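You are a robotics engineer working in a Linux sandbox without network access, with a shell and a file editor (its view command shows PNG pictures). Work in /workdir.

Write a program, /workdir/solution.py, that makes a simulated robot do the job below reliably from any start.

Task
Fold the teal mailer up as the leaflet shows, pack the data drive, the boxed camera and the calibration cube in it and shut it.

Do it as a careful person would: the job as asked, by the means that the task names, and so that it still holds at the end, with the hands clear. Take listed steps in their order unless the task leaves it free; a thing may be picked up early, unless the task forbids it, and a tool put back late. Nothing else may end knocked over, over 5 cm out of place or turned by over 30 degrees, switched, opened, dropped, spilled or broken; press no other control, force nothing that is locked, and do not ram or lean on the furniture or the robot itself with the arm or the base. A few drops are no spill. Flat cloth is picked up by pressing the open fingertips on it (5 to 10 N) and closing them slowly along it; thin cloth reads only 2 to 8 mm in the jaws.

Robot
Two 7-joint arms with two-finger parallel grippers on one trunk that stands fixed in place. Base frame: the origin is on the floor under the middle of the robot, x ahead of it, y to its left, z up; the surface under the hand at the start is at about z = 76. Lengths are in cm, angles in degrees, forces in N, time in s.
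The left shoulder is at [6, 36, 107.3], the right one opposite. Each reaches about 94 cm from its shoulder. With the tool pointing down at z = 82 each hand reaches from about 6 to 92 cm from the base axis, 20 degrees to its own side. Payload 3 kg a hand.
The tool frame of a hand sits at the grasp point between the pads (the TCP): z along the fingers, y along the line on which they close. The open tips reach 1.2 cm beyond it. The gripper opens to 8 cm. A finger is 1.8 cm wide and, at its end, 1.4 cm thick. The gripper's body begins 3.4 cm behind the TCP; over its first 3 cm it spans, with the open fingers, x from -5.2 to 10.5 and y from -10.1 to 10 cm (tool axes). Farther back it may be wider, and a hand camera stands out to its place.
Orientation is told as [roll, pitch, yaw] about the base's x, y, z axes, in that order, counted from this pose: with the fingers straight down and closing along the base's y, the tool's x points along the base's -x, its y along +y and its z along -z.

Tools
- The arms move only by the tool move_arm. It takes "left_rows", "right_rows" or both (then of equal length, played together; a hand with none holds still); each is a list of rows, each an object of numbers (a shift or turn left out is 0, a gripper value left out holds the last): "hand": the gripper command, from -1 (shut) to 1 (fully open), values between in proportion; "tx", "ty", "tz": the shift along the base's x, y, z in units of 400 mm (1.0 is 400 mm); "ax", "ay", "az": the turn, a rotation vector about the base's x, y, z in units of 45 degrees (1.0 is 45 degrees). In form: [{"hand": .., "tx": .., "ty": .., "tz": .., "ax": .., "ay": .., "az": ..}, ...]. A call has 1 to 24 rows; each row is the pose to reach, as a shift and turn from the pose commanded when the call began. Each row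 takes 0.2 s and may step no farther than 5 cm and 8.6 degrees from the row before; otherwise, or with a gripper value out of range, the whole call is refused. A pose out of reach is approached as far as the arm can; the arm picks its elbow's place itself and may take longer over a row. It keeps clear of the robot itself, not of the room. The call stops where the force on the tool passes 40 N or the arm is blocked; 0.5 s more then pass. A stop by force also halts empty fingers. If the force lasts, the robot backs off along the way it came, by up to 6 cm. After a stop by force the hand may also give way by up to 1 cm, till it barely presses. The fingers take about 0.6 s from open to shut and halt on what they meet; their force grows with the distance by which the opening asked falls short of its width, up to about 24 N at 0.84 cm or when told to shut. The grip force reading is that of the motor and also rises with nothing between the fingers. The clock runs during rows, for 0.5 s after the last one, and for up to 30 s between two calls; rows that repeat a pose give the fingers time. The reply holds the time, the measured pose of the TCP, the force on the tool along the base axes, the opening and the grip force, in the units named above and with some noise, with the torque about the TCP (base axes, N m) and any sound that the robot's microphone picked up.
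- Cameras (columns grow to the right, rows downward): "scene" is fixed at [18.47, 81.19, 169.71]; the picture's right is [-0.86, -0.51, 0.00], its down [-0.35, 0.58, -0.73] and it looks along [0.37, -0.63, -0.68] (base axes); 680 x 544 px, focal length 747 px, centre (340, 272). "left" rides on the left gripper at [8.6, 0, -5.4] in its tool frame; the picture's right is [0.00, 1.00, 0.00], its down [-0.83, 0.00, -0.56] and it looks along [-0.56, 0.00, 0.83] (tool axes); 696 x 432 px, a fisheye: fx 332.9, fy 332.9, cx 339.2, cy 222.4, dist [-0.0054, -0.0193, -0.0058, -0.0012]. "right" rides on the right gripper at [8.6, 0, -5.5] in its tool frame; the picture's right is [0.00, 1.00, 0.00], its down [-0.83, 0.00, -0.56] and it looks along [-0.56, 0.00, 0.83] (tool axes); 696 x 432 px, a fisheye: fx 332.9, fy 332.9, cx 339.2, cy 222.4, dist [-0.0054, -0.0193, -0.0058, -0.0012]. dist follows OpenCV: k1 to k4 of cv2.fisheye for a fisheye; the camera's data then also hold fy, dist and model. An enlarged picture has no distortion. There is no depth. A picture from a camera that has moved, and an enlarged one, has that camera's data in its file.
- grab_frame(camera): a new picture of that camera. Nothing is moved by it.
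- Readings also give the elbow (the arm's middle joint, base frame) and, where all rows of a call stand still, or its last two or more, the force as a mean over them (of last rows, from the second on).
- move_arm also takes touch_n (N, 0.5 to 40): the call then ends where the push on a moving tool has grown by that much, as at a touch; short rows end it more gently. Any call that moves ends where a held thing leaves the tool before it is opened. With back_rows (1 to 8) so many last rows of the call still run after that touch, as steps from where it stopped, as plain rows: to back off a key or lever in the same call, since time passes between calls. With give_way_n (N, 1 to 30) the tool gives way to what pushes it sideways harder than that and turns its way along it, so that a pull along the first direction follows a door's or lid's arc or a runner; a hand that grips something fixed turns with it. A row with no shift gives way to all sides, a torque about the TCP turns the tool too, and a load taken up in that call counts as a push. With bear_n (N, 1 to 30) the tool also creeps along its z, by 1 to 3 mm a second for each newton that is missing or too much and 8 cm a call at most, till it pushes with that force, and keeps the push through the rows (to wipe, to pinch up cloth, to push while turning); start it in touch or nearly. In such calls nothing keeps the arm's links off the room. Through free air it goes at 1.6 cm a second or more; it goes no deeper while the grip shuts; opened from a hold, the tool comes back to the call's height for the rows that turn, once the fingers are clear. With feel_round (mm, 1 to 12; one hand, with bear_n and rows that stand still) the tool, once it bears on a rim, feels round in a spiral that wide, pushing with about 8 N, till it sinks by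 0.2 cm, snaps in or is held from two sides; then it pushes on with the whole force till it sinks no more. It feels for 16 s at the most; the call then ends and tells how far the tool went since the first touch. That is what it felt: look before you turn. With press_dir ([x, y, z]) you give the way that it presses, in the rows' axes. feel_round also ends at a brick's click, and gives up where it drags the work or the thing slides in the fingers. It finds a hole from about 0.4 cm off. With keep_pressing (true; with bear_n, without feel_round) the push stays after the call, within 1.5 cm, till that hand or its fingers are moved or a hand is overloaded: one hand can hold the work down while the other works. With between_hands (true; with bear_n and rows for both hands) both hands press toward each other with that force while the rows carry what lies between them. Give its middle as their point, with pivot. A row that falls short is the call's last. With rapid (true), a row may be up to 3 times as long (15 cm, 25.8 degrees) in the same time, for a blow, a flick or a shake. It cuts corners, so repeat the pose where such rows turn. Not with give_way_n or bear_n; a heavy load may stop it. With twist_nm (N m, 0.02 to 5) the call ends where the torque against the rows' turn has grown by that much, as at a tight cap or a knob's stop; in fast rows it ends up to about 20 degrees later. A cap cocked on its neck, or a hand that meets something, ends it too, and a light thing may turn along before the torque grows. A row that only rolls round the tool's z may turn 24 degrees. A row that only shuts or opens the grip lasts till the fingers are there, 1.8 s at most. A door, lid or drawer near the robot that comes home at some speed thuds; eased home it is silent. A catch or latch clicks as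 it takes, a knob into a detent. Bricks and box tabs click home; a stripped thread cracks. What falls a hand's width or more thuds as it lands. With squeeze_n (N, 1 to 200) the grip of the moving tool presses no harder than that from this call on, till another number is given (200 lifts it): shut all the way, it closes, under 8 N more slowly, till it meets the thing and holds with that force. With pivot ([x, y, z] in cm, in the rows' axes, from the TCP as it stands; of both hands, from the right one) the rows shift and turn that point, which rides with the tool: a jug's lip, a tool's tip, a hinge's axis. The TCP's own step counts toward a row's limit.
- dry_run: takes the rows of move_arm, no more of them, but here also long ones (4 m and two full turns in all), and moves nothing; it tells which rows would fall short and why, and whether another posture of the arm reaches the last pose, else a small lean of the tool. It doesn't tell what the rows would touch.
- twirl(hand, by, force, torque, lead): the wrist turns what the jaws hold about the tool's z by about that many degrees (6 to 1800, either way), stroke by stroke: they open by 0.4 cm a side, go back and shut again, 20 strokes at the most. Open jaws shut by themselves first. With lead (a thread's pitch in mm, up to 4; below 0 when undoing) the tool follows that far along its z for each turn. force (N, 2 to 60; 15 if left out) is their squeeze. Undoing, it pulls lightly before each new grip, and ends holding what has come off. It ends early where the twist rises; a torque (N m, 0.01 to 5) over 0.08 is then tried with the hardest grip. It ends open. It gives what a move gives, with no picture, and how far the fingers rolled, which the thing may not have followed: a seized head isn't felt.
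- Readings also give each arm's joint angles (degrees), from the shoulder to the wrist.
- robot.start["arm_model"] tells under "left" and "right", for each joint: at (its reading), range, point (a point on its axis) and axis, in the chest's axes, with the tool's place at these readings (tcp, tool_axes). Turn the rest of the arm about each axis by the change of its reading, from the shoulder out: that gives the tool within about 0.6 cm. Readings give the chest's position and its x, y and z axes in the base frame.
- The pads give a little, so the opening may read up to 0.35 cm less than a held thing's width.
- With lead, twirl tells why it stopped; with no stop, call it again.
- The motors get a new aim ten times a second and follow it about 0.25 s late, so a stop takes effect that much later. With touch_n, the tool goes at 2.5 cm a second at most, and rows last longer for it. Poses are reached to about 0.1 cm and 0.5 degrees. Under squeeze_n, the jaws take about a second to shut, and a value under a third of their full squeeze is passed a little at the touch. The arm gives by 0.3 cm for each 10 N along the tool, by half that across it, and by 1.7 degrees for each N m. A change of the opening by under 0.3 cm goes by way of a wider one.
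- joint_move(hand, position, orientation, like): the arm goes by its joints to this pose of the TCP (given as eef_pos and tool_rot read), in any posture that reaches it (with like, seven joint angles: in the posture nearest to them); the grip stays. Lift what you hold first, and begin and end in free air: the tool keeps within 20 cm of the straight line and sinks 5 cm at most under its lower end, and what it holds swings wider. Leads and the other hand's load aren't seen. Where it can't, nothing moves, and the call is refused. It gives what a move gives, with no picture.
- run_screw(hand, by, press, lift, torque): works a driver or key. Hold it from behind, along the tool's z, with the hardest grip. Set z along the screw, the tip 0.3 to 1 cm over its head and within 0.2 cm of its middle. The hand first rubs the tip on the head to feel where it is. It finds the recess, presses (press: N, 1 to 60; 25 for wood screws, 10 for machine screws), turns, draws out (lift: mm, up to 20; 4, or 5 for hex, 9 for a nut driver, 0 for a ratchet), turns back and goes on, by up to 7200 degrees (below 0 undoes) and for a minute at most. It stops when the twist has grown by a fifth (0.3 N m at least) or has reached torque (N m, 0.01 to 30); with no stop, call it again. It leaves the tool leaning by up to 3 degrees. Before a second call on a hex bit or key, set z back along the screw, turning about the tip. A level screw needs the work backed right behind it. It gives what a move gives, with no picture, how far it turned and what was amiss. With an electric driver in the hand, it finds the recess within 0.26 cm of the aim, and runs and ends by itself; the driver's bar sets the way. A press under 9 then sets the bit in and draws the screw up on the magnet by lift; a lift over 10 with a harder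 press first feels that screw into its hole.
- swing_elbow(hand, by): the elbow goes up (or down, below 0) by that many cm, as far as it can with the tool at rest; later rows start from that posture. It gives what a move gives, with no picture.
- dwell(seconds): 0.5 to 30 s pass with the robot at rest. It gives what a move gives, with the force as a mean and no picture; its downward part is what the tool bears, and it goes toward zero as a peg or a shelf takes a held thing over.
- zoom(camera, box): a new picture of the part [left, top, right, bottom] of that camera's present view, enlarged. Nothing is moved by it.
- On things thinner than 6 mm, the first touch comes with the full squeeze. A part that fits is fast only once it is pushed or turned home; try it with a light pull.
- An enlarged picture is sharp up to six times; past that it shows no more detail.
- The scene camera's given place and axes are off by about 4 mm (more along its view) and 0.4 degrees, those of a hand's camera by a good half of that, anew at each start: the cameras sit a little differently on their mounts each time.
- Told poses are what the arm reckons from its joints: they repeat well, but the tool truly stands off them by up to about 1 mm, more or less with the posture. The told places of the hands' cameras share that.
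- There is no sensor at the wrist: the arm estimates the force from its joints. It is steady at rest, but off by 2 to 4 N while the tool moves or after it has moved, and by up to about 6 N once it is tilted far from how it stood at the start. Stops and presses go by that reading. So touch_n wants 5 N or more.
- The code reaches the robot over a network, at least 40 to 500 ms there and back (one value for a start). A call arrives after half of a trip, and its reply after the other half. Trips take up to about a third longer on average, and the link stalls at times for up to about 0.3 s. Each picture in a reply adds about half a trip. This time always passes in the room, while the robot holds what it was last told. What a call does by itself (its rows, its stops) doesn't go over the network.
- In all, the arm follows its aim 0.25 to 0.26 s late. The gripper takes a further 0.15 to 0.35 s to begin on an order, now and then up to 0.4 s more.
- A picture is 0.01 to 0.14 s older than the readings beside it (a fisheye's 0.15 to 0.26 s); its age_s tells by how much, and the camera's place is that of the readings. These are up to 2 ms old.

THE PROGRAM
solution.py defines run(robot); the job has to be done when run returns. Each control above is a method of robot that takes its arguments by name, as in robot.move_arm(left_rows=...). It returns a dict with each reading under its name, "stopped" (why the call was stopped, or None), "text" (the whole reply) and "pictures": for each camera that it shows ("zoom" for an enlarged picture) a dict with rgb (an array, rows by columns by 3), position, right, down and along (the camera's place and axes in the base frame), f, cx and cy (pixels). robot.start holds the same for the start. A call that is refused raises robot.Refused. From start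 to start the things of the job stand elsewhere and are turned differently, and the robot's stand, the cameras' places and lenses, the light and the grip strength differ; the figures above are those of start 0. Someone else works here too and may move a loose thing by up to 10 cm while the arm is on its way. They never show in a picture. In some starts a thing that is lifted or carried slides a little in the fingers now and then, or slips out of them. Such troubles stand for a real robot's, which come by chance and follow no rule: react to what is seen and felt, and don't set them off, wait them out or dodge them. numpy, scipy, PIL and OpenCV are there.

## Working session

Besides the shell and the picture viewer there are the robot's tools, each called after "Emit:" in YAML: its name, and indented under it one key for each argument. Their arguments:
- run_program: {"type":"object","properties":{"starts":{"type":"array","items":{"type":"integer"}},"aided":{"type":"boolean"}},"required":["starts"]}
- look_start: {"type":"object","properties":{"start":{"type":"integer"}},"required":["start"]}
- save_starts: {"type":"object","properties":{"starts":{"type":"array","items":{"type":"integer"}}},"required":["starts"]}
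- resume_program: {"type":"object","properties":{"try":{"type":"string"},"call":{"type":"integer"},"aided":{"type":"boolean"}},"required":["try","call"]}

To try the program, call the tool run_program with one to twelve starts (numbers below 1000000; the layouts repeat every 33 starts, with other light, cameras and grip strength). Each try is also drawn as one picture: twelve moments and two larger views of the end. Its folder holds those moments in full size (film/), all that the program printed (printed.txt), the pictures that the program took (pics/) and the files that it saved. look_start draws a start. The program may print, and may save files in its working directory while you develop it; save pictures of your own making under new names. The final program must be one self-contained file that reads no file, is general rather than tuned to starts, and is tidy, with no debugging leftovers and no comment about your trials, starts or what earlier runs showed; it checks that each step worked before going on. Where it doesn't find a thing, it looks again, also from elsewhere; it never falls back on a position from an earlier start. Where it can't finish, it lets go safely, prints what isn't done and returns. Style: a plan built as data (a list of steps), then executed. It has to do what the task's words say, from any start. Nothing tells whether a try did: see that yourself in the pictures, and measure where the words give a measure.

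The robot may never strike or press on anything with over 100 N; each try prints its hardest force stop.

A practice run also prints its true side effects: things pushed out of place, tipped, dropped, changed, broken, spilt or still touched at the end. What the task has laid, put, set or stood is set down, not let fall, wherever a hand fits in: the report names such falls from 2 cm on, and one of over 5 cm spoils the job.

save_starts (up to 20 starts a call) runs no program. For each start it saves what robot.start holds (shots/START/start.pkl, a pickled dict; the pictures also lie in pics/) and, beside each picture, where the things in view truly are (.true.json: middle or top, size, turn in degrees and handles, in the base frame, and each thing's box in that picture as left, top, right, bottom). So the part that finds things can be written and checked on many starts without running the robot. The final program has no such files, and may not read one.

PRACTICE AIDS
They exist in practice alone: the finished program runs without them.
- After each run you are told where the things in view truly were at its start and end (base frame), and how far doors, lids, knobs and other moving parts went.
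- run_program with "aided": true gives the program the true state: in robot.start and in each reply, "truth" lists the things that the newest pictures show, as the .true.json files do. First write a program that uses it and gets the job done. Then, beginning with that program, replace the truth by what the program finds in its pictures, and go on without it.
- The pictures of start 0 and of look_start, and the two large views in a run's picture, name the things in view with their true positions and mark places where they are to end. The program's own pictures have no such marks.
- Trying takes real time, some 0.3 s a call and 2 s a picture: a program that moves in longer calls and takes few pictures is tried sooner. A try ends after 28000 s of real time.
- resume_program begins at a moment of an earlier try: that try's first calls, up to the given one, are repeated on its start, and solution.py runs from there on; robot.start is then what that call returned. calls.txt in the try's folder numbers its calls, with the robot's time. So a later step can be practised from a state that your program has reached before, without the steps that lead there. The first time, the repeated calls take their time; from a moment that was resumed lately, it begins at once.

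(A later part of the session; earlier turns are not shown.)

```bash
cd /workdir/dev; cmp final_087.py ../solution.py && echo same; cat chk.py; python chk.py 087; ls /workdir; ls /workdir/runs 2>/dev/null | tail -20
```

```text
same
import sys,glob,json,numpy as np,cv2
from PIL import Image, ImageDraw
# for each try: the last paired look before the wings (packed) and the last paired look (shut), cropped round the teal
tiles=[]
for run in sorted(sum([glob.glob('/workdir/runs/'+a+'*') for a in sys.argv[1:]],[])):
    P=sorted(glob.glob(run+'/pics/*.png')); num=lambda p:int(p.split('/')[-1].split('_')[0])
    pairs=[(a,b) for a,b in zip(P,P[1:]) if 'left' in a and 'right' in b and num(b)<=num(a)+2 and json.load(open(a[:-4]+'.json'))['position'][2]>112 and json.load(open(b[:-4]+'.json'))['position'][2]>112]
    row=[]
    for p in (pairs[-4][1],pairs[-1][1]):
        im=np.array(Image.open(p).convert('RGB')).astype(int); m=((im[...,1]-im[...,0]>15)&(im[...,2]-im[...,0]>8)&(im[...,1]>=im[...,2]-4)).astype(np.uint8)
        m=cv2.morphologyEx(m,cv2.MORPH_CLOSE,np.ones((9,9))); n,l,s,c=cv2.connectedComponentsWithStats(m); k=1+s[1:,4].argmax(); x,y=s[k,0]+s[k,2]//2,s[k,1]+s[k,3]//2
        t=Image.open(p).convert('RGB').crop((x-110,y-125,x+110,y+125)).point(lambda v:int(255*(v/255)**.7)); row.append(t)
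    T=Image.new('RGB',(220,500)); T.paste(row[0],(0,0)); T.paste(row[1],(0,250)); ImageDraw.Draw(T).text((3,3),run.split('start')[-1],fill='yellow'); tiles.append(T)
c=min(6,(len(tiles)+1)//2 if len(tiles)>6 else 6); S=Image.new('RGB',(220*c,500*((len(tiles)+c-1)//c)))
for i,t in enumerate(tiles): S.paste(t,(220*(i%c),500*(i//c)))
S.save('/tmp/m.png')
__pycache__
dev
dev_bak_068
dev_bak_074
dev_bak_078
pics
runs
shots
solution.py
start0
082_start242
082_start244
082_start245
083_start232
083_start242
084_start242
085_start242
086_start232
087_start265
087_start279
087_start280
087_start282
087_start283
087_start284
087_start285
087_start286
087_start287
087_start289
087_start290
087_start291
```

View /tmp/m.png

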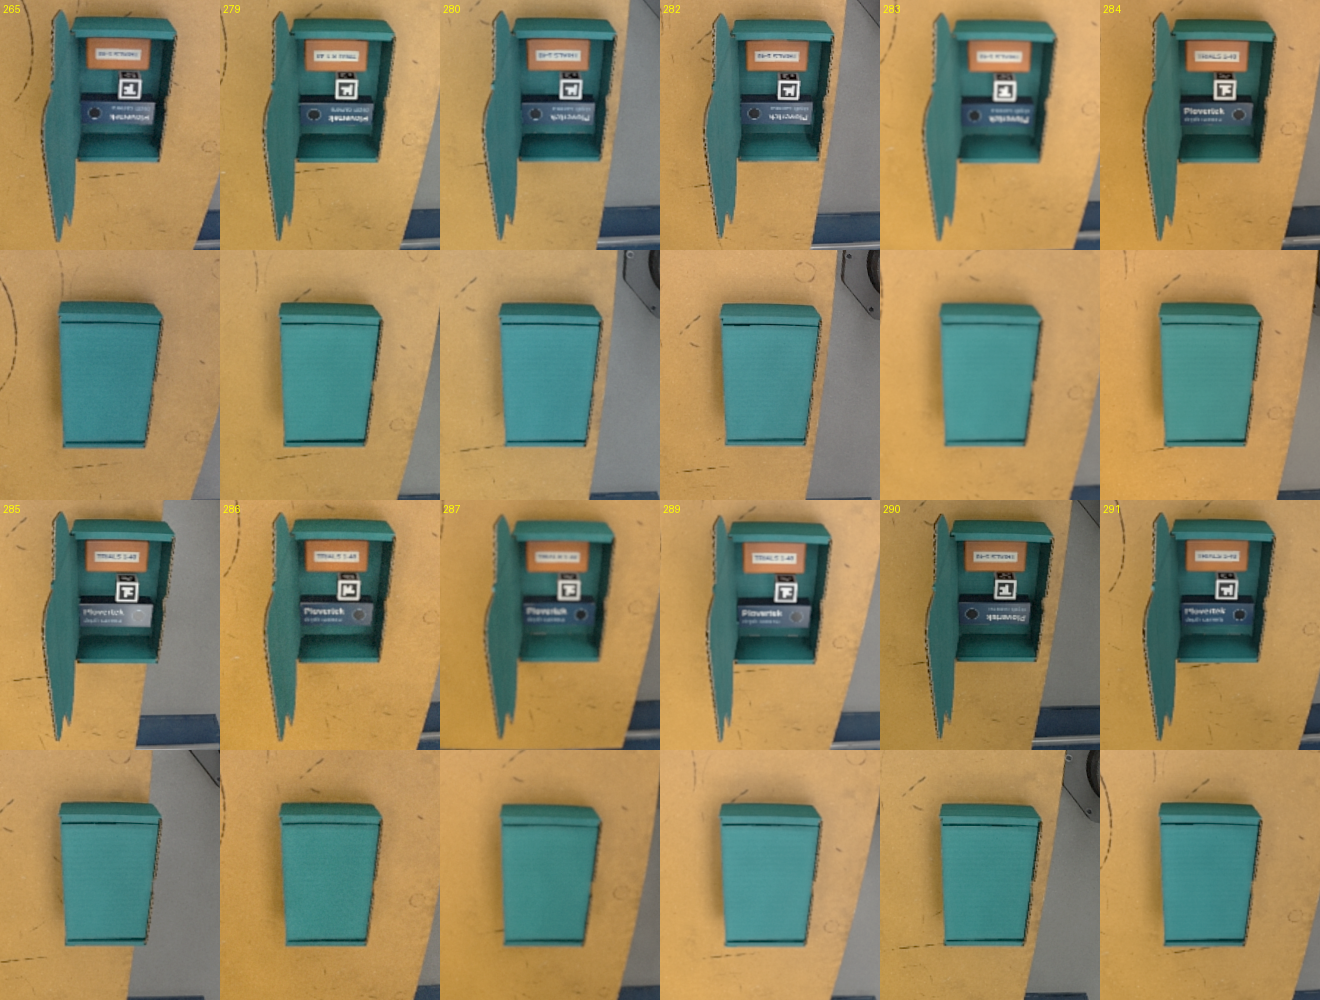

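```bash
cd /workdir/runs; for s in 279 283 285; do echo == $s; cat 087_start$s/printed.txt; ls 087_start$s; done; cd /workdir/dev; wc -l p*.py; grep -n "^def \|^class \|^    def " p4_job.py
```

```text
== 279
fold the right back ear in: stopped in row 5 (left hand): the force on the tool passed its limit at 40 N (the readings are from after the stop); the commanded pose is now the measured one
The mailer is folded, packed and shut.
calls.txt
film
film.png
pics
printed.txt
solution.py
== 283
fold the right side wall over and lock it: the side wall is not between the jaws
The mailer is folded, packed and shut.
calls.txt
film
film.png
pics
printed.txt
solution.py
== 285
fold the right side wall over and lock it: the side wall is not between the jaws
The mailer is folded, packed and shut.
calls.txt
film
film.png
pics
printed.txt
solution.py
  172 p0_geo.py
  230 p1_arm.py
  182 p2_see.py
  417 p3_eyes.py
  783 p4_job.py
   68 p5_plan.py
 1852 total
5:class Bench:
8:    def __init__(self, robot):
17:    def world(self, stops):
20:    def go(self, side, *stops, **options):
23:    def go_both(self, paths, **options):
27:    def at(self, side):
30:    def prepare(self, side, *stops, beside=()):
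33:    def touch_down(self, side, depth, force=8.0, step=0.3):
37:    def pinch(self, side):
40:    def vantage(self, side, target, attitude, height):
45:    def lookout(self, side):
50:    def reachable(self, side, pose):
53:    def aside(self, side):
57:    def peer(self, poses):
63:    def rest(self, *sides):
69:    def look(self, *creases):
86:    def survey(self):
103:    def glance(self, side):
108:    def press(self, side, attitude, u, v, force, beside=()):
120:    def slide(self, side, spot, way):
128:    def hold(self, side):
137:    def unhold(self):
144:    def let_go(self):
155:class Folding(Bench):
158:    def find_edge(self, side, spot):
177:    def tipping_hand(self):
185:    def draw_nearer(self):
195:    def tip_base(self):
248:    def drag(self, side, set_angle):
262:    def astray(self):
266:    def handy(self):
271:    def fetch(self):
294:    def behind(side, end, reach, v, angle, tilt=0.0, inset=1.9, drop=1.9):
301:    def front_wall(self):
318:    def back_wall(self):
342:    def ear(self, s, wall):
370:    def right_back_wall(self):
384:    def side_wall(self, s):
452:    def latch(self, side):
468:    def clicked(self, side):
471:    def doubled(self, side):
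480:class Packing(Folding):
483:    def find(self, item):
497:    def way_to_grip(self, item, pose):
509:    def grip_on(item, tilt):
513:    def holds(self, item):
516:    def clearance(self, item, points):
523:    def way_out(self, item, pose, tool):
541:    def pick(self, item, pose):
575:    def seat(self, item, grip, face):
583:    def lower(self, item, grip, face):
597:    def pack(self, item):
629:    def above_walls(pose):
633:    def put_back(self, item, way):
643:    def inside(self, pose):
646:    def packed(self, item):
652:class Job(Packing):
655:    def lid_axes(self, lid):
660:    def tuck_axes(self, lid, tuck):
663:    def tuck_grip(self, side):
672:    def wing(self, s):
706:    def hold_box(self, s):
720:    def tuck(self):
741:    def shut(self):
781:    def is_shut(self):
```

```bash
cd /workdir/dev; sed -n 1,155p p4_job.py
```

```text
# ---------------------------------------------------------------- the work

class Bench:
    """What is known of the mailer, and moves given in its axes."""

    def __init__(self, robot):
        self.arms = Arms(robot)
        self.eyes = Eyes(robot, self.arms)
        self.frame, self.bend = None, dict.fromkeys(CREASES, 0.0)
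        self.map = self.place = self.holder = self.snag = None
        self.attempt = 0
        self.resting, self.views, self.clicks_before = set(), [], {}
        self.things, self.tray, self.stowed, self.fallen = {}, [], set(), set()

    def world(self, stops):
        return [(self.frame @ stop[0], stop[1]) if isinstance(stop, tuple) else self.frame @ stop for stop in stops]

    def go(self, side, *stops, **options):
        self.go_both({side: stops}, **options)

    def go_both(self, paths, **options):
        self.resting -= set(paths)
        self.arms.move_both({side: self.world(stops) for side, stops in paths.items()}, **options)

    def at(self, side):
        return inv(self.frame) @ self.arms.aim[side]

    def prepare(self, side, *stops, beside=()):
        self.arms.prepare(side, self.world(stops), self.world(beside))

    def touch_down(self, side, depth, force=8.0, step=0.3):
        require(self.arms.touch(side, shift(0, 0, -depth) @ self.arms.aim[side], force, step),
                "the hand met nothing")

    def pinch(self, side):
        require(0.1 < self.arms.jaws(side, 0) < 0.6, "the jaws did not close on the card")

    def vantage(self, side, target, attitude, height):
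        """A pose within reach, in the base frame, from which the hand's camera sees the target."""
        sight = attitude[:3, :3] @ (-sin(22), 0, cos(22))
        return self.arms.links[side].within_reach(put(attitude, target + sight * height / sight[2], LENS))

    def lookout(self, side):
        """The pose, high beside the mailer, from which a hand looks at it and sets out."""
        attitude = rz(heading(self.frame)) @ along_u(side, 8)
        return self.vantage(side, apply(self.frame, (3, 0, 6)), attitude, 36)

    def reachable(self, side, pose):
        return inv(self.frame) @ self.arms.links[side].within_reach(self.frame @ pose)

    def aside(self, side):
        pose = put(along_u(side, 10), (-2, side * 27, 22))
        return self.reachable(side, shift(max(0, 48 - (self.frame @ pose)[0, 3]), 0, 0) @ pose)

    def peer(self, poses):
        """Takes the hands as near as they get to these poses for looking, which are in the base frame."""
        self.resting -= set(poses)
        self.arms.play({side: [(pose, OPEN)] * 3 for side, pose in poses.items()})
        require(not self.arms.reading["stopped"], self.arms.reading["stopped"])

    def rest(self, *sides):
        poses = {side: self.lookout(side) for side in sides if side not in self.resting}
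        if poses:
            self.peer(poses)
        self.resting |= set(sides)

    def look(self, *creases):
        """Measures the mailer's place and these creases with the free hands' cameras."""
        for _ in range(3):
            sides = [side for side in NAME if side != self.holder]
            self.rest(*sides)
            views = self.views = [self.eyes.grab(side) for side in sides]
            state = self.eyes.measure(views, self.frame, self.bend, creases)
            if state:
                self.frame, self.bend = state
                return
            if self.holder:
                self.unhold()
            else:
                self.frame = self.eyes.search(views + [self.eyes.grab()], self.bend, *ANYWHERE)
                self.resting.clear()
        raise Trouble("the mailer was not recognised")

    def survey(self):
        """Finds the blank, calibrates the hands' cameras on it and maps the table."""
        self.peer({side: put(DOWN, (44, 14 + side * 19, 108), (0, 0, 0)) for side in NAME})
        self.frame = self.eyes.search([self.eyes.grab(side) for side in (LEFT, RIGHT, None)], {}, *ANYWHERE)
        views = []
        for side in NAME:
            front = self.vantage(side, apply(self.frame, (6, 0, 0)), rz(heading(self.frame) / 2) @ DOWN, 44)
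            self.go(-side, self.aside(-side))
            self.peer({side: front})
            views.append(self.eyes.grab(side))
            self.rest(side)
        self.rest(*NAME)
        views += [self.eyes.grab(side) for side in NAME]
        self.frame = self.eyes.calibrate(views, self.eyes.search(views, {}, *ANYWHERE))
        require(min(self.eyes.support([view], self.frame, {}) for view in views) > 0.7, "the blank was not found")
        self.map = TableMap(views, self.frame)

    def glance(self, side):
        """Just before a touch: makes sure that the mailer is still where it was seen."""
        self.go(side, *[self.at(side)] * 2)
        require(self.eyes.confirms(self.eyes.grab(side), self.frame, self.bend), "the mailer has been moved")

    def press(self, side, attitude, u, v, force, beside=()):
        """Holds the flat card down on the table."""
        spot = put(attitude, (u, v, CARD + HALF_PAD * abs(attitude[2, 0]) + 0.8))
        over = shift(0, side * 2, 12) @ spot
        self.prepare(side, over, spot, beside=beside)
        self.go(side, (over, OPEN))
        self.glance(side)
        self.go(side, spot)
        self.touch_down(side, 2.0)
        self.holder = side
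        self.arms.bear(side, force)

    def slide(self, side, spot, way):
        """Sets the shut fingertips on a thing, at this pose in the base frame, and draws it along the table."""
        self.arms.move(side, (self.arms.aim[side], 0.0), shift(0, 0, 5) @ spot, *[shift(0, 0, 1.5) @ spot] * 2)
        self.touch_down(side, 2.3, 7, 0.15)
        down = shift(0, 0, -0.2) @ self.arms.aim[side]
        self.arms.move(side, down, down, shift(*way, 0) @ down, step=0.3)
        self.arms.rise(side, 9)

    def hold(self, side):
        """Has this hand hold the blank down by the flat side wall on its side."""
        if self.holder != side:
            if self.holder:
                self.unhold()
                self.look()
            others = [put(along_v(-side, 20), (u, side, 9)) for u in (-3, 3)]
            self.press(side, along_u(side, 8), 0, side * 18.2, 20, others)

    def unhold(self):
        if self.holder:
            side, self.holder = self.holder, None
            self.arms.rise(side, 8)
            self.go(side, self.aside(side))
            self.rest(side)

    def let_go(self):
        """Opens both hands and takes them back and up, from wherever they are."""
        arms, holder, self.holder = self.arms, self.holder, None
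        for side in sorted(set(NAME) - self.resting, key=lambda side: side == holder):
            arms.aim[side] = arms.pose(side)
            if arms.aim[side][2, 3] < TABLE + 28:
                arms.play({side: [(arms.aim[side], min(OPEN, max(arms.gap[side], arms.width(side) + 1.5)))]})
                arms.play({side: [arms.aim[side] @ shift(0, 0, -7)]}, step=2)
                arms.play({side: [shift(0, 0, max(0, TABLE + 30 - arms.aim[side][2, 3])) @ arms.aim[side]]})


class Folding(Bench):
```

```bash
cd /workdir/dev; sed -n 290,480p p4_job.py; cat p5_plan.py
```

```text
        self.go(s, *[grip(angle) for angle in sweep(first, 90, 5)])
        self.drag(s, self.bend["front"])

    @staticmethod
    def behind(side, end, reach, v, angle, tilt=0.0, inset=1.9, drop=1.9):
        """Open jaws along u whose trailing finger bears from outside on the front (end -1) or back (end 1) wall."""
        r, drop = (reach, drop) if angle < 90 else (reach - inset, 0.0)
        point = (end * (HINGE_U + r * cos(angle) + 0.15 * sin(angle)), v,
                 0.15 + r * sin(angle) - 0.15 * cos(angle) - drop)
        return put(along_u(side, 8, tilt), point, (0, end * side * OPEN / 2, TIP))

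    def front_wall(self):
        """Folds the front wall far over, so that it springs back to upright."""
        def at(angle):
            return self.behind(LEFT, -1, WALL, -3.5, angle,
                               inset=WALL - np.interp(angle, (90, 120, 160), (4.3, 5.2, 3.2)))

        self.hold(RIGHT)
        first = max(28, self.bend["front"] - 15)
        way = [put(along_u(LEFT, 8), (-8, 8, 18)), shift(0, 0, 7) @ at(first)]
        stroke = [at(first)] + [at(angle) for angle in (*sweep(first, 126, 6), *sweep(126, 159, 4))]
        self.prepare(LEFT, *way, *stroke[::4])
        self.go(LEFT, *way)
        self.go(LEFT, *stroke, step=3)
        self.arms.wait(8)
        self.go(LEFT, *[at(angle) for angle in sweep(159, 70, 8)], shift(0, 0, 6) @ at(70), way[0])
        self.bend.update({"front": 85, ("front ear", LEFT): -6, ("front ear", RIGHT): -6})

    def back_wall(self):
        """Swings the lid over the base and presses the back wall down, so that it springs back to upright."""
        reach = 21.85

        def at(angle, inset=1.9):
            v, tilt = np.interp(angle, (35, 90), (3, -1)), np.interp(angle, (112, 142, 160), (0, 38, 20))
            drop = np.interp(angle, (29, 60, 90), (2.7, 1.5, 1.9))      # pulls at the lid, so as not to kink it
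            return self.behind(LEFT, 1, reach, v, angle, tilt, inset, drop)

        self.hold(RIGHT)
        first = max(12, self.bend["back"] + 0.74 * self.bend["lid"] - 8)
        over = shift(0, 0, 7) @ at(first)
        way = [shift(0, 0, max(0, 22 - over[2, 3])) @ over, over]
        stroke = [at(angle) for angle in (first, *sweep(first, 142, 4))]
        stroke += [at(142, inset) for inset in sweep(1.9, reach - 4.4, 1.2)]
        stroke += [at(angle, reach - 4.4) for angle in sweep(142, 156, 2)]
        back = stroke[-21:][::-1] + [at(angle) for angle in sweep(142, 78, 4)]
        self.prepare(LEFT, *way, *stroke[::3])
        self.go(LEFT, *way)
        self.go(LEFT, *stroke, step=3)
        self.arms.wait(8)
        self.go(LEFT, *back, shift(0, 0, 7) @ at(78))
        self.bend.update({"back": 88, ("back ear", LEFT): -12, ("back ear", RIGHT): -12})

    def ear(self, s, wall):
        """Swings a wall's ear far inward, so that it springs back to square."""
        end, name = 1 if wall == "back" else -1, (wall + " ear", s)
        self.hold(-s)
        hinge = apply(unfold({wall: min(90, self.bend[wall] + 3)})[wall],
                      (end * (HINGE_U + (3.3 if end > 0 else 1)), s * EAR_V, CARD / 2)) * (1, 1, 0)

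        def at(angle):
            out, normal = vec(-end * sin(angle), s * cos(angle), 0), vec(end * cos(angle), s * sin(angle), 0)
            if end > 0:
                attitude = rz(s * min(angle, 90)) @ along_u(s, np.interp(angle, (0, 90, 150), (18, 20, 22)))
                point = hinge + np.interp(angle, (90, 125), (3.0, 4.3)) * out + 0.15 * normal + (0, 0, 3.0)
                return put(attitude, point, (-HALF_PAD, s * OPEN / 2, TIP))
            point = hinge + np.interp(angle, (0, 80, 100, 130), (3.6, 4.6, 3.4, 4.3)) * out + 0.15 * normal
            corner = np.interp(angle, (80, 100), (-HALF_PAD, HALF_PAD))
            return put(along_v(s, 18), point + (0, 0, 1.6), (corner, -s * FINGER, TIP))

        first = min(self.bend[name], 50) - (16 if end > 0 else 28)
        way = [self.aside(s), (shift(0, s * 3, 7) @ at(first), OPEN if end > 0 else 0.0)]
        stroke = [shift(0, s * 3, 0) @ at(first)] + [at(angle) for angle in (first, *sweep(first, 160, 6))]
        self.prepare(s, *way, *stroke[::3])
        self.go(s, *way)
        self.go(s, *stroke, step=3)
        self.arms.wait(5)
        self.go(s, *[at(angle) for angle in sweep(160, 110, 10)], shift(-max(end, 0), 0, 7) @ at(110),
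                put(along_v(s), (-4, s * 16, 14)), self.aside(s))
        self.bend[name] = 90

    def right_back_wall(self):
        """Brings the back wall upright again; folding its ears has leant it outward."""
        def at(angle):
            return self.behind(LEFT, 1, 21.85, 1.0, angle + 0.74 * self.bend["lid"])

        self.hold(RIGHT)
        first, farthest = self.bend["back"] - 9, 98 + 4 * self.attempt
        stops = [shift(0, 0, 8) @ at(first), at(first)]
        stops += [at(angle) for angle in (*sweep(first, farthest, 4), *sweep(farthest, 80, 4))]
        stops += [shift(0, 0, 7) @ at(80)]
        self.prepare(LEFT, *stops)
        self.go(LEFT, *stops)
        self.bend["back"] = 88

    def side_wall(self, s):
        """Rolls the box to get under a side wall, folds that up and over the ears, and pushes its tabs home."""
        if self.holder:
            self.unhold()
            self.look()
        grip = put(along_u(-s, 10, -1.5), (-HINGE_U - 0.1, -s * 6.4, 3.3))
        tilt = -7 if self.doubled(-s) else -18      # clear of the lid, which may overhang till a side wall holds it
        leaning = put(along_u(-s, 10, tilt), (-HINGE_U - 0.1, -s * 6.4, 3.6))
        over_grip = shift(-0.5, 0, 9) @ leaning
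        gap, roll, attitude = 5.2, 20, along_v(s, 0, -5)

        def rolled(angle):
            return turn((s, 0, 0), angle, vec(0, -s * (HINGE_V + 0.15), 0))

        def up(angle, tip=0.0):
            lean = np.interp(angle + tip, (20, 50, 80), (25, 20, 0))
            lag = np.interp(angle + tip, (20, 60, 76), (1.0, 1.1, 1.9))
            edge = (0, s * (HINGE_V + 12 * cos(angle) + 0.15 * sin(angle)), 0.15 + 12 * sin(angle))
            return put(along_v(s, lean, -5), apply(rolled(tip), edge), (0, -s * (gap / 2 + FINGER), TIP - lag))

        def over(angle):
            r = np.interp(angle, (0, 70, 90), (4.3, 5.2, 6.0))
            point = (0, s * (HINGE_V - r * sin(angle) + 0.15 * cos(angle)), 5.95 + r * cos(angle) + 0.15 * sin(angle))
            return put(attitude, point, (0, -s * (gap / 2 + FINGER), TIP))

        def down(angle):
            r = np.interp(angle, (0, 45, 65, 90), (3.95, 4.3, 4.6, 3.2))
            v = 8.66 - r * cos(angle) - 0.15 * sin(angle)
            opening = 9.48 + 0.3 * cos(angle) - v
            point = (0, s * v, 5.95 - r * sin(angle) + 0.15 * cos(angle))
            return put(attitude, point, (0, -s * opening / 2, TIP)), opening

        def astride(angle, lean=40, opening=OPEN):
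            point = (0, s * (HINGE_V + 4.3 * cos(angle) + 0.15 * sin(angle)), 0.15 + 4.3 * sin(angle))
            return put(along_v(s, lean, -5), point, (0, s * opening / 2, TIP)), opening

        wait = put(along_v(s, 20), (0, s * 28, 14))
        self.clicks_before.setdefault(s, self.arms.clicks)
        self.prepare(-s, self.aside(-s), over_grip, leaning, grip, rolled(roll) @ grip)
        self.go_both({-s: [self.aside(-s), (over_grip, 4.0)], s: [self.aside(s)]})
        self.glance(-s)
        self.go(-s, leaning, grip)
        self.pinch(-s)
        self.prepare(s, wait, up(0, roll), up(55), up(90), over(45), over(90), down(90))
        self.go(s, (wait, gap))
        if self.doubled(s):
            self.go(s, (shift(0, 0, 6) @ down(90)[0], 2.5), down(90)[0])
        elif self.bend["outer", s] > 35 and self.attempt:
            first = self.bend["outer", s] - 10
            self.go(s, (astride(first)[0] @ shift(0, 0, -7), OPEN), *map(astride, (first, *sweep(first, 90, 4))))
            self.go(s, *[astride(90, 40, opening) for opening in sweep(OPEN, 4.8, 0.5)],
                    *[astride(90, lean, 4.8) for lean in sweep(40, 0, 5)], *map(down, sweep(20, 90, 4)))
        else:
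            self.go(-s, *[rolled(angle) @ grip for angle in sweep(0, roll, 4)])
            self.go(s, shift(0, s * 2, -0.5) @ up(0, roll), shift(0, s * 0.5, 0) @ up(0, roll), step=2)
            parts = sweep(0, 1, 0.06)
            self.go_both({s: [up(55 * k, roll * (1 - k)) for k in parts],
                          -s: [rolled(roll * (1 - k)) @ grip for k in parts]})
            self.go(s, *[up(angle) for angle in sweep(55, 90, 5)])
            self.go(s, *[over(angle) for angle in sweep(0, 90, 6)])
            self.go(s, *[down(angle) for angle in sweep(0, 90, 4)])
        self.latch(s)
        self.arms.jaws(-s, 4)
        self.arms.rise(-s, 8)
        self.go_both({side: [self.aside(side)] for side in NAME})
        self.bend = bent_to(self.bend, ("outer", s), 90)
        self.bend.update({"front": 88, "back": 86, ("front ear", s): 90, ("back ear", s): 90})

    def latch(self, side):
        """Squeezes the double wall and strokes it downward till its tabs click into the base."""
        arms, pinched = self.arms, self.arms.aim[side]
        for _ in range(3):
            for stop in (pinched, (pinched, 0.0)):
                arms.play({side: [stop]})
            require(arms.width(side) > 0.6, "the side wall is not between the jaws")
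            arms.play({side: [(pinched, 0.85)]})
            arms.play({side: [shift(0, 0, TABLE + 2.9 - pinched[2, 3]) @ pinched]}, step=0.2)
            arms.play({side: [arms.aim[side]] * 8}, bear_n=20)
            arms.play({side: [(arms.aim[side], 3.0)]})
            arms.rise(side, 2)
            if self.clicked(side):
                break
        arms.move(side, shift(0, 0, 5) @ pinched)

    def clicked(self, side):
        return self.arms.clicks >= self.clicks_before.get(side, math.inf) + 2

    def doubled(self, side):
        """Whether this side wall was last seen upright, with its inner half down."""
        return self.bend["outer", side] > 82


OVER_WALL = 7.2         # the height of an item's underside as it crosses the wall
LOOKOUTS = [(60, -22), (50, -30), (72, -12), (52, 4), (74, -34), (42, -12)]


class Packing(Folding):


# ---------------------------------------------------------------- the plan

# act does a step; the creases are measured after it (None: no look is needed); done is its check.
Step = namedtuple("Step", "text act creases done")
TRIES = 6


def make_plan(job):
    def bent(name, least, most=180):
        return lambda: least <= job.bend[name] <= most

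    def do(action, *arguments):
        return lambda: action(*arguments)

    walls = ["front", "back"]
    plan = [
        Step("find the blank", job.survey, None, lambda: job.map is not None),
        Step("break the creases of the front and back walls", job.tip_base, walls, bent("front", 20)),
        Step("stand the front wall up", job.front_wall, ["front"], bent("front", 80)),
        Step("stand the back wall up", job.back_wall, ["back"], bent("back", 78)),
    ]
    plan += [Step("fold the %s %s ear in" % (NAME[s], wall), do(job.ear, s, wall), [wall, (wall + " ear", s)],
                  bent((wall + " ear", s), 75)) for s in (RIGHT, LEFT) for wall in ("back", "front")]
    plan += [Step("bring the back wall upright", job.right_back_wall, ["back"], bent("back", 84))]
    plan += [Step("fold the %s side wall over and lock it" % NAME[s], do(job.side_wall, s), [("outer", s)],
                  lambda s=s: job.clicked(s) and job.doubled(s)) for s in (LEFT, RIGHT)]
    plan += [Step("set the box handy for packing", job.fetch, [], job.handy)]
    plan += [Step("pack the " + item.name, do(job.pack, item), [], do(job.packed, item)) for item in ITEMS]
    plan += [Step("fold the %s wing in" % NAME[s], do(job.wing, s), [("wing", s)], bent(("wing", s), 75))
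             for s in (LEFT, RIGHT)]
    plan += [Step("bend the tuck", job.tuck, ["tuck"], bent("tuck", 28)),
             Step("shut the lid with the tuck inside", job.shut, ["lid", "tuck"], job.is_shut)]
    return plan


def carry_out(job, step, refused):
    """Does a step, and does it again from a new look till its check holds."""
    for job.attempt in range(TRIES):
        if step.done():
            return True
        try:
            if job.place is not None and job.bend["front"] > 20 and job.astray():
                job.fetch()
            else:
                step.act()
        except (Trouble, refused) as trouble:
            print("%s: %s" % (step.text, trouble))
            job.let_go()
        if step.creases is not None:
            job.look(*step.creases)
    return step.done()


def run(robot):
    job = Job(robot)
    plan = make_plan(job)
    for number, step in enumerate(plan):
        try:
            if carry_out(job, step, robot.Refused):
                continue
        except (Trouble, robot.Refused, ValueError) as trouble:
            print("%s: %s" % (step.text, trouble))
        job.let_go()
        print("Not done: " + "; ".join(left.text for left in plan[number:]))
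        return
    print("The mailer is folded, packed and shut.")
```

```bash
cd /workdir/runs; wc -l 087_*/calls.txt 082_*/calls.txt 081_*/calls.txt; head -5 087_start283/calls.txt; grep -n "bear" 087_start283/calls.txt | cut -c1-200 | head -30; cat /workdir/dev/p1_arm.py | sed -n 60,230p
```

```text
   368 087_start265/calls.txt
   367 087_start279/calls.txt
   351 087_start280/calls.txt
   372 087_start282/calls.txt
   372 087_start283/calls.txt
   360 087_start284/calls.txt
   438 087_start285/calls.txt
   364 087_start286/calls.txt
   349 087_start287/calls.txt
   354 087_start289/calls.txt
   350 087_start290/calls.txt
   353 087_start291/calls.txt
   351 082_start231/calls.txt
   412 082_start232/calls.txt
   369 082_start234/calls.txt
   380 082_start235/calls.txt
   351 082_start236/calls.txt
   349 082_start237/calls.txt
   348 082_start239/calls.txt
   380 082_start240/calls.txt
   370 082_start241/calls.txt
   398 082_start242/calls.txt
   361 082_start244/calls.txt
   353 082_start245/calls.txt
   361 081_start200/calls.txt
   349 081_start205/calls.txt
   412 081_start210/calls.txt
   361 081_start215/calls.txt
   363 081_start222/calls.txt
   352 081_start28/calls.txt
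   363 081_start29/calls.txt
   358 081_start30/calls.txt
   351 081_start31/calls.txt
   362 081_start32/calls.txt
 12452 total
1 2.6 s move_arm
2 2.6 s grab_frame
3 2.7 s grab_frame
4 2.8 s grab_frame
5 6.5 s move_arm
    def strain(self, joints, goal, other):
        """How near a posture is to each of the arm's limits: 0 is easy, 1 is at the limit."""
        pose, points, _ = self.forward(joints)
        centres, radii = self.balls(joints)
        apart = np.linalg.norm(centres[:, None] - other[0], axis=2) - radii[:, None] - other[1]
        return np.maximum(0, vec(
            np.linalg.norm((goal - pose)[:3, 3]) * 4,
            1 - min((joints - self.low).min(), (self.high - joints).min()) / 20,
            1 - joints[5] / 25,
            1 - apart[:13].min() / 12,
            1 - (np.hypot(*points[3][:2]) - 20) / 15,
            1 - (centres[:12, 2] - radii[:12] - TABLE).min() / 6))

    def good_starts(self, path, other, now):
        """The postures at the path's first pose from which the arm follows the path most easily, the best first."""
        trials = []
        for seed in [now] + self.SEEDS:
            start = self.follow(vec(*seed), path[0], 16)
            if any(abs(start - known).max() < 8 for _, known in trials):
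                continue
            joints, worst = start, 0
            for pose in path:
                joints = self.follow(joints, pose)
                worst = np.maximum(worst, self.strain(joints, pose, other))
                if worst.max() > 3:
                    break
            trials.append(((worst ** 2).sum() + 0.001 * abs(start - now).max(), start))
        trials.sort(key=lambda trial: trial[0])
        return [start for cost, start in trials if cost < trials[0][0] + 0.5]


class Arms:
    """Both arms: turns poses into rows and keeps track of what was last commanded."""

    def __init__(self, robot):
        self.robot = robot
        self.reading, self.clicks = robot.start, 0
        self.aim = {side: self.pose(side) for side in NAME}
        self.gap = {side: min(OPEN, self.width(side)) for side in NAME}
        self.links = {side: Linkage(robot.start["arm_model"][name], robot.start["chest position"])
                      for side, name in NAME.items()}

    def pose(self, side):
        roll, pitch, yaw = self.reading[NAME[side] + "_tool_rot"]
        return shift(*self.reading[NAME[side] + "_eef_pos"]) @ rz(yaw) @ ry(pitch) @ rx(roll) @ DOWN

    def force(self, side):
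        return vec(*self.reading[NAME[side] + "_contact_force"])

    def joints(self, side):
        return vec(*self.reading[NAME[side] + "_joint angles"])

    def width(self, side):
        return self.reading[NAME[side] + "_grip_width"]

    def note(self, reply):
        self.reading = reply
        self.clicks += sum(line.count("click") for line in reply["text"].splitlines() if line.startswith("heard"))
        return reply

    @staticmethod
    def track(pose, gap, stops, step, swing):
        """Rows (pose, opening) through the stops; a stop is a pose or a pair of pose and opening."""
        rows = []
        for stop in stops:
            goal, goal_gap = stop if isinstance(stop, tuple) else (stop, gap)
            move, spin = goal[:3, 3] - pose[:3, 3], rotvec(pose, goal)
            count = max(1, math.ceil(max(np.linalg.norm(move) / step, np.linalg.norm(spin) / swing) - 1e-6))
            for k in np.arange(1, count + 1) / count:
                rows.append((shift(*(k * move)) @ turn(spin, k, pose[:3, 3]) @ pose, goal_gap))
            pose, gap = goal, goal_gap
        return rows

    def play(self, paths, step=4.0, swing=8.0, patience=10, **options):
        """Moves the hands through their stops; tells whether they got to the end unstopped."""
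        tracks = {side: self.track(self.aim[side], self.gap[side], stops, step, swing) for side, stops in paths.items()}
        length = max(map(len, tracks.values()))
        for rows in tracks.values():
            rows += rows[-1:] * (length - len(rows))
        for first in range(0, length, 24):
            call = {}
            for side, rows in tracks.items():
                start, call[NAME[side] + "_rows"] = self.aim[side], []
                for pose, gap in rows[first:first + 24]:
                    values = (*(pose[:3, 3] - start[:3, 3]) / 40, *rotvec(start, pose) / 45, gap / 4 - 1)
                    call[NAME[side] + "_rows"].append(
                        dict(zip(("tx", "ty", "tz", "ax", "ay", "az", "hand"), map(float, values))))
                    self.aim[side], self.gap[side] = pose, gap
            reply = self.note(self.robot.move_arm(**call, **options))
            short = any(np.linalg.norm((self.pose(side) - self.aim[side])[:3, 3])
                        > 0.8 + 0.04 * np.linalg.norm(self.force(side)) for side in paths)
            if reply["stopped"] or short or "bear_n" in options:
                for side in paths:
                    self.aim[side] = self.pose(side)
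                done = self.rows_done(reply)
                if done is not None and first + done < length and patience:
                    rest = {side: rows[first + done:] for side, rows in tracks.items()}
                    return self.play(rest, step, swing, patience - 1, **options)
                if reply["stopped"] or "bear_n" not in options:
                    return False
        return True

    def rows_done(self, reply):
        """If a call has ended early for a harmless reason: after how many of its rows the path goes on."""
        sprung = re.search(r"row (\d+) \((\w+) hand\): the held thing left", reply["stopped"] or "")
        if sprung and self.gap[LEFT if sprung[2] == "left" else RIGHT] > 0:
            return int(sprung[1]) - 1       # card that was only being pushed has snapped off the fingers
        short = re.findall(r"row (\d+): [^;]*; short by ([\d.]+) cm", reply["text"])
        if short and not reply["stopped"] and float(short[-1][1]) < 4:
            return int(short[-1][0])        # the arm could only come near to a pose on the way
        return None

    def move(self, side, *stops, **options):
        self.move_both({side: stops}, **options)

    def move_both(self, paths, **options):
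        if not self.play(paths, **options):
            reasons = [line for line in self.reading["text"].splitlines() if "reach" in line]
            raise Trouble(self.reading["stopped"] or " ".join(reasons) or "an arm did not get where it was sent")

    def touch(self, side, goal, force=6.0, step=0.3):
        """Goes towards the goal till the hand meets something; tells whether it did."""
        self.play({side: [goal]}, step=step, touch_n=force)
        return bool(self.reading["stopped"])

    def bear(self, side, force, **options):
        """Presses down and keeps doing so."""
        self.play({side: [self.aim[side]] * 3}, bear_n=force, keep_pressing=True, press_dir=[0, 0, -1], **options)

    def jaws(self, side, gap, **options):
        self.move(side, (self.aim[side], gap), **options)
        return self.width(side)

    def prepare(self, side, stops, beside=()):
        """Takes, in free air, the posture that suits the stops to come and leaves the other hand room for its own."""
        start, link, now = self.aim[side], self.links[-side], self.joints(-side)
        path = [start] + [pose for pose, _ in self.track(start, 0, stops, 6, 12)]
        centres, radii = zip(link.balls(now), *[link.balls(link.follow(now, pose, 16)) for pose in beside])
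        angles = Rotation.from_matrix((start @ inv(DOWN))[:3, :3]).as_euler("xyz", degrees=True)
        for joints in self.links[side].good_starts(path, (np.vstack(centres), np.hstack(radii)), self.joints(side)):
            if abs(joints - self.joints(side)).max() > 10:
                try:
                    self.note(self.robot.joint_move(hand=NAME[side], position=start[:3, 3].tolist(),
                                                    orientation=angles.tolist(), like=joints.tolist()))
                except self.robot.Refused:
                    continue
                self.aim[side] = self.pose(side)
                require(not self.reading["stopped"], self.reading["stopped"])
            return
        raise Trouble("the %s arm found no way into a fit posture" % NAME[side])

    def wait(self, seconds):
        self.note(self.robot.dwell(seconds=seconds))

    def rise(self, side, height):
        """Takes the hand straight up from wherever it has come to rest."""
        self.aim[side] = self.pose(side)
        self.play({side: [shift(0, 0, 2) @ self.aim[side]]}, step=1)
        self.aim[side] = self.pose(side)
        self.move(side, shift(0, 0, height - 2) @ self.aim[side])

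    def balls(self):
        """Centres and radii of balls that cover both arms with their fingers."""
        centres, radii = [], []
        for side, link in self.links.items():
            half = self.width(side) / 2
            fingers = [(0, way * (half + y), z) for way in (-1, 1) for y, z in ((0.7, 0.4), (1.1, -1.2), (2, -2.8))]
            arm = link.balls(self.joints(side))
            centres += [arm[0], apply(self.pose(side), fingers + [(0, y, -6) for y in (-4, 4)])]
            radii += [arm[1], [1.4] * 6 + [2.6] * 2]
        return np.vstack(centres), np.concatenate(radii)
```

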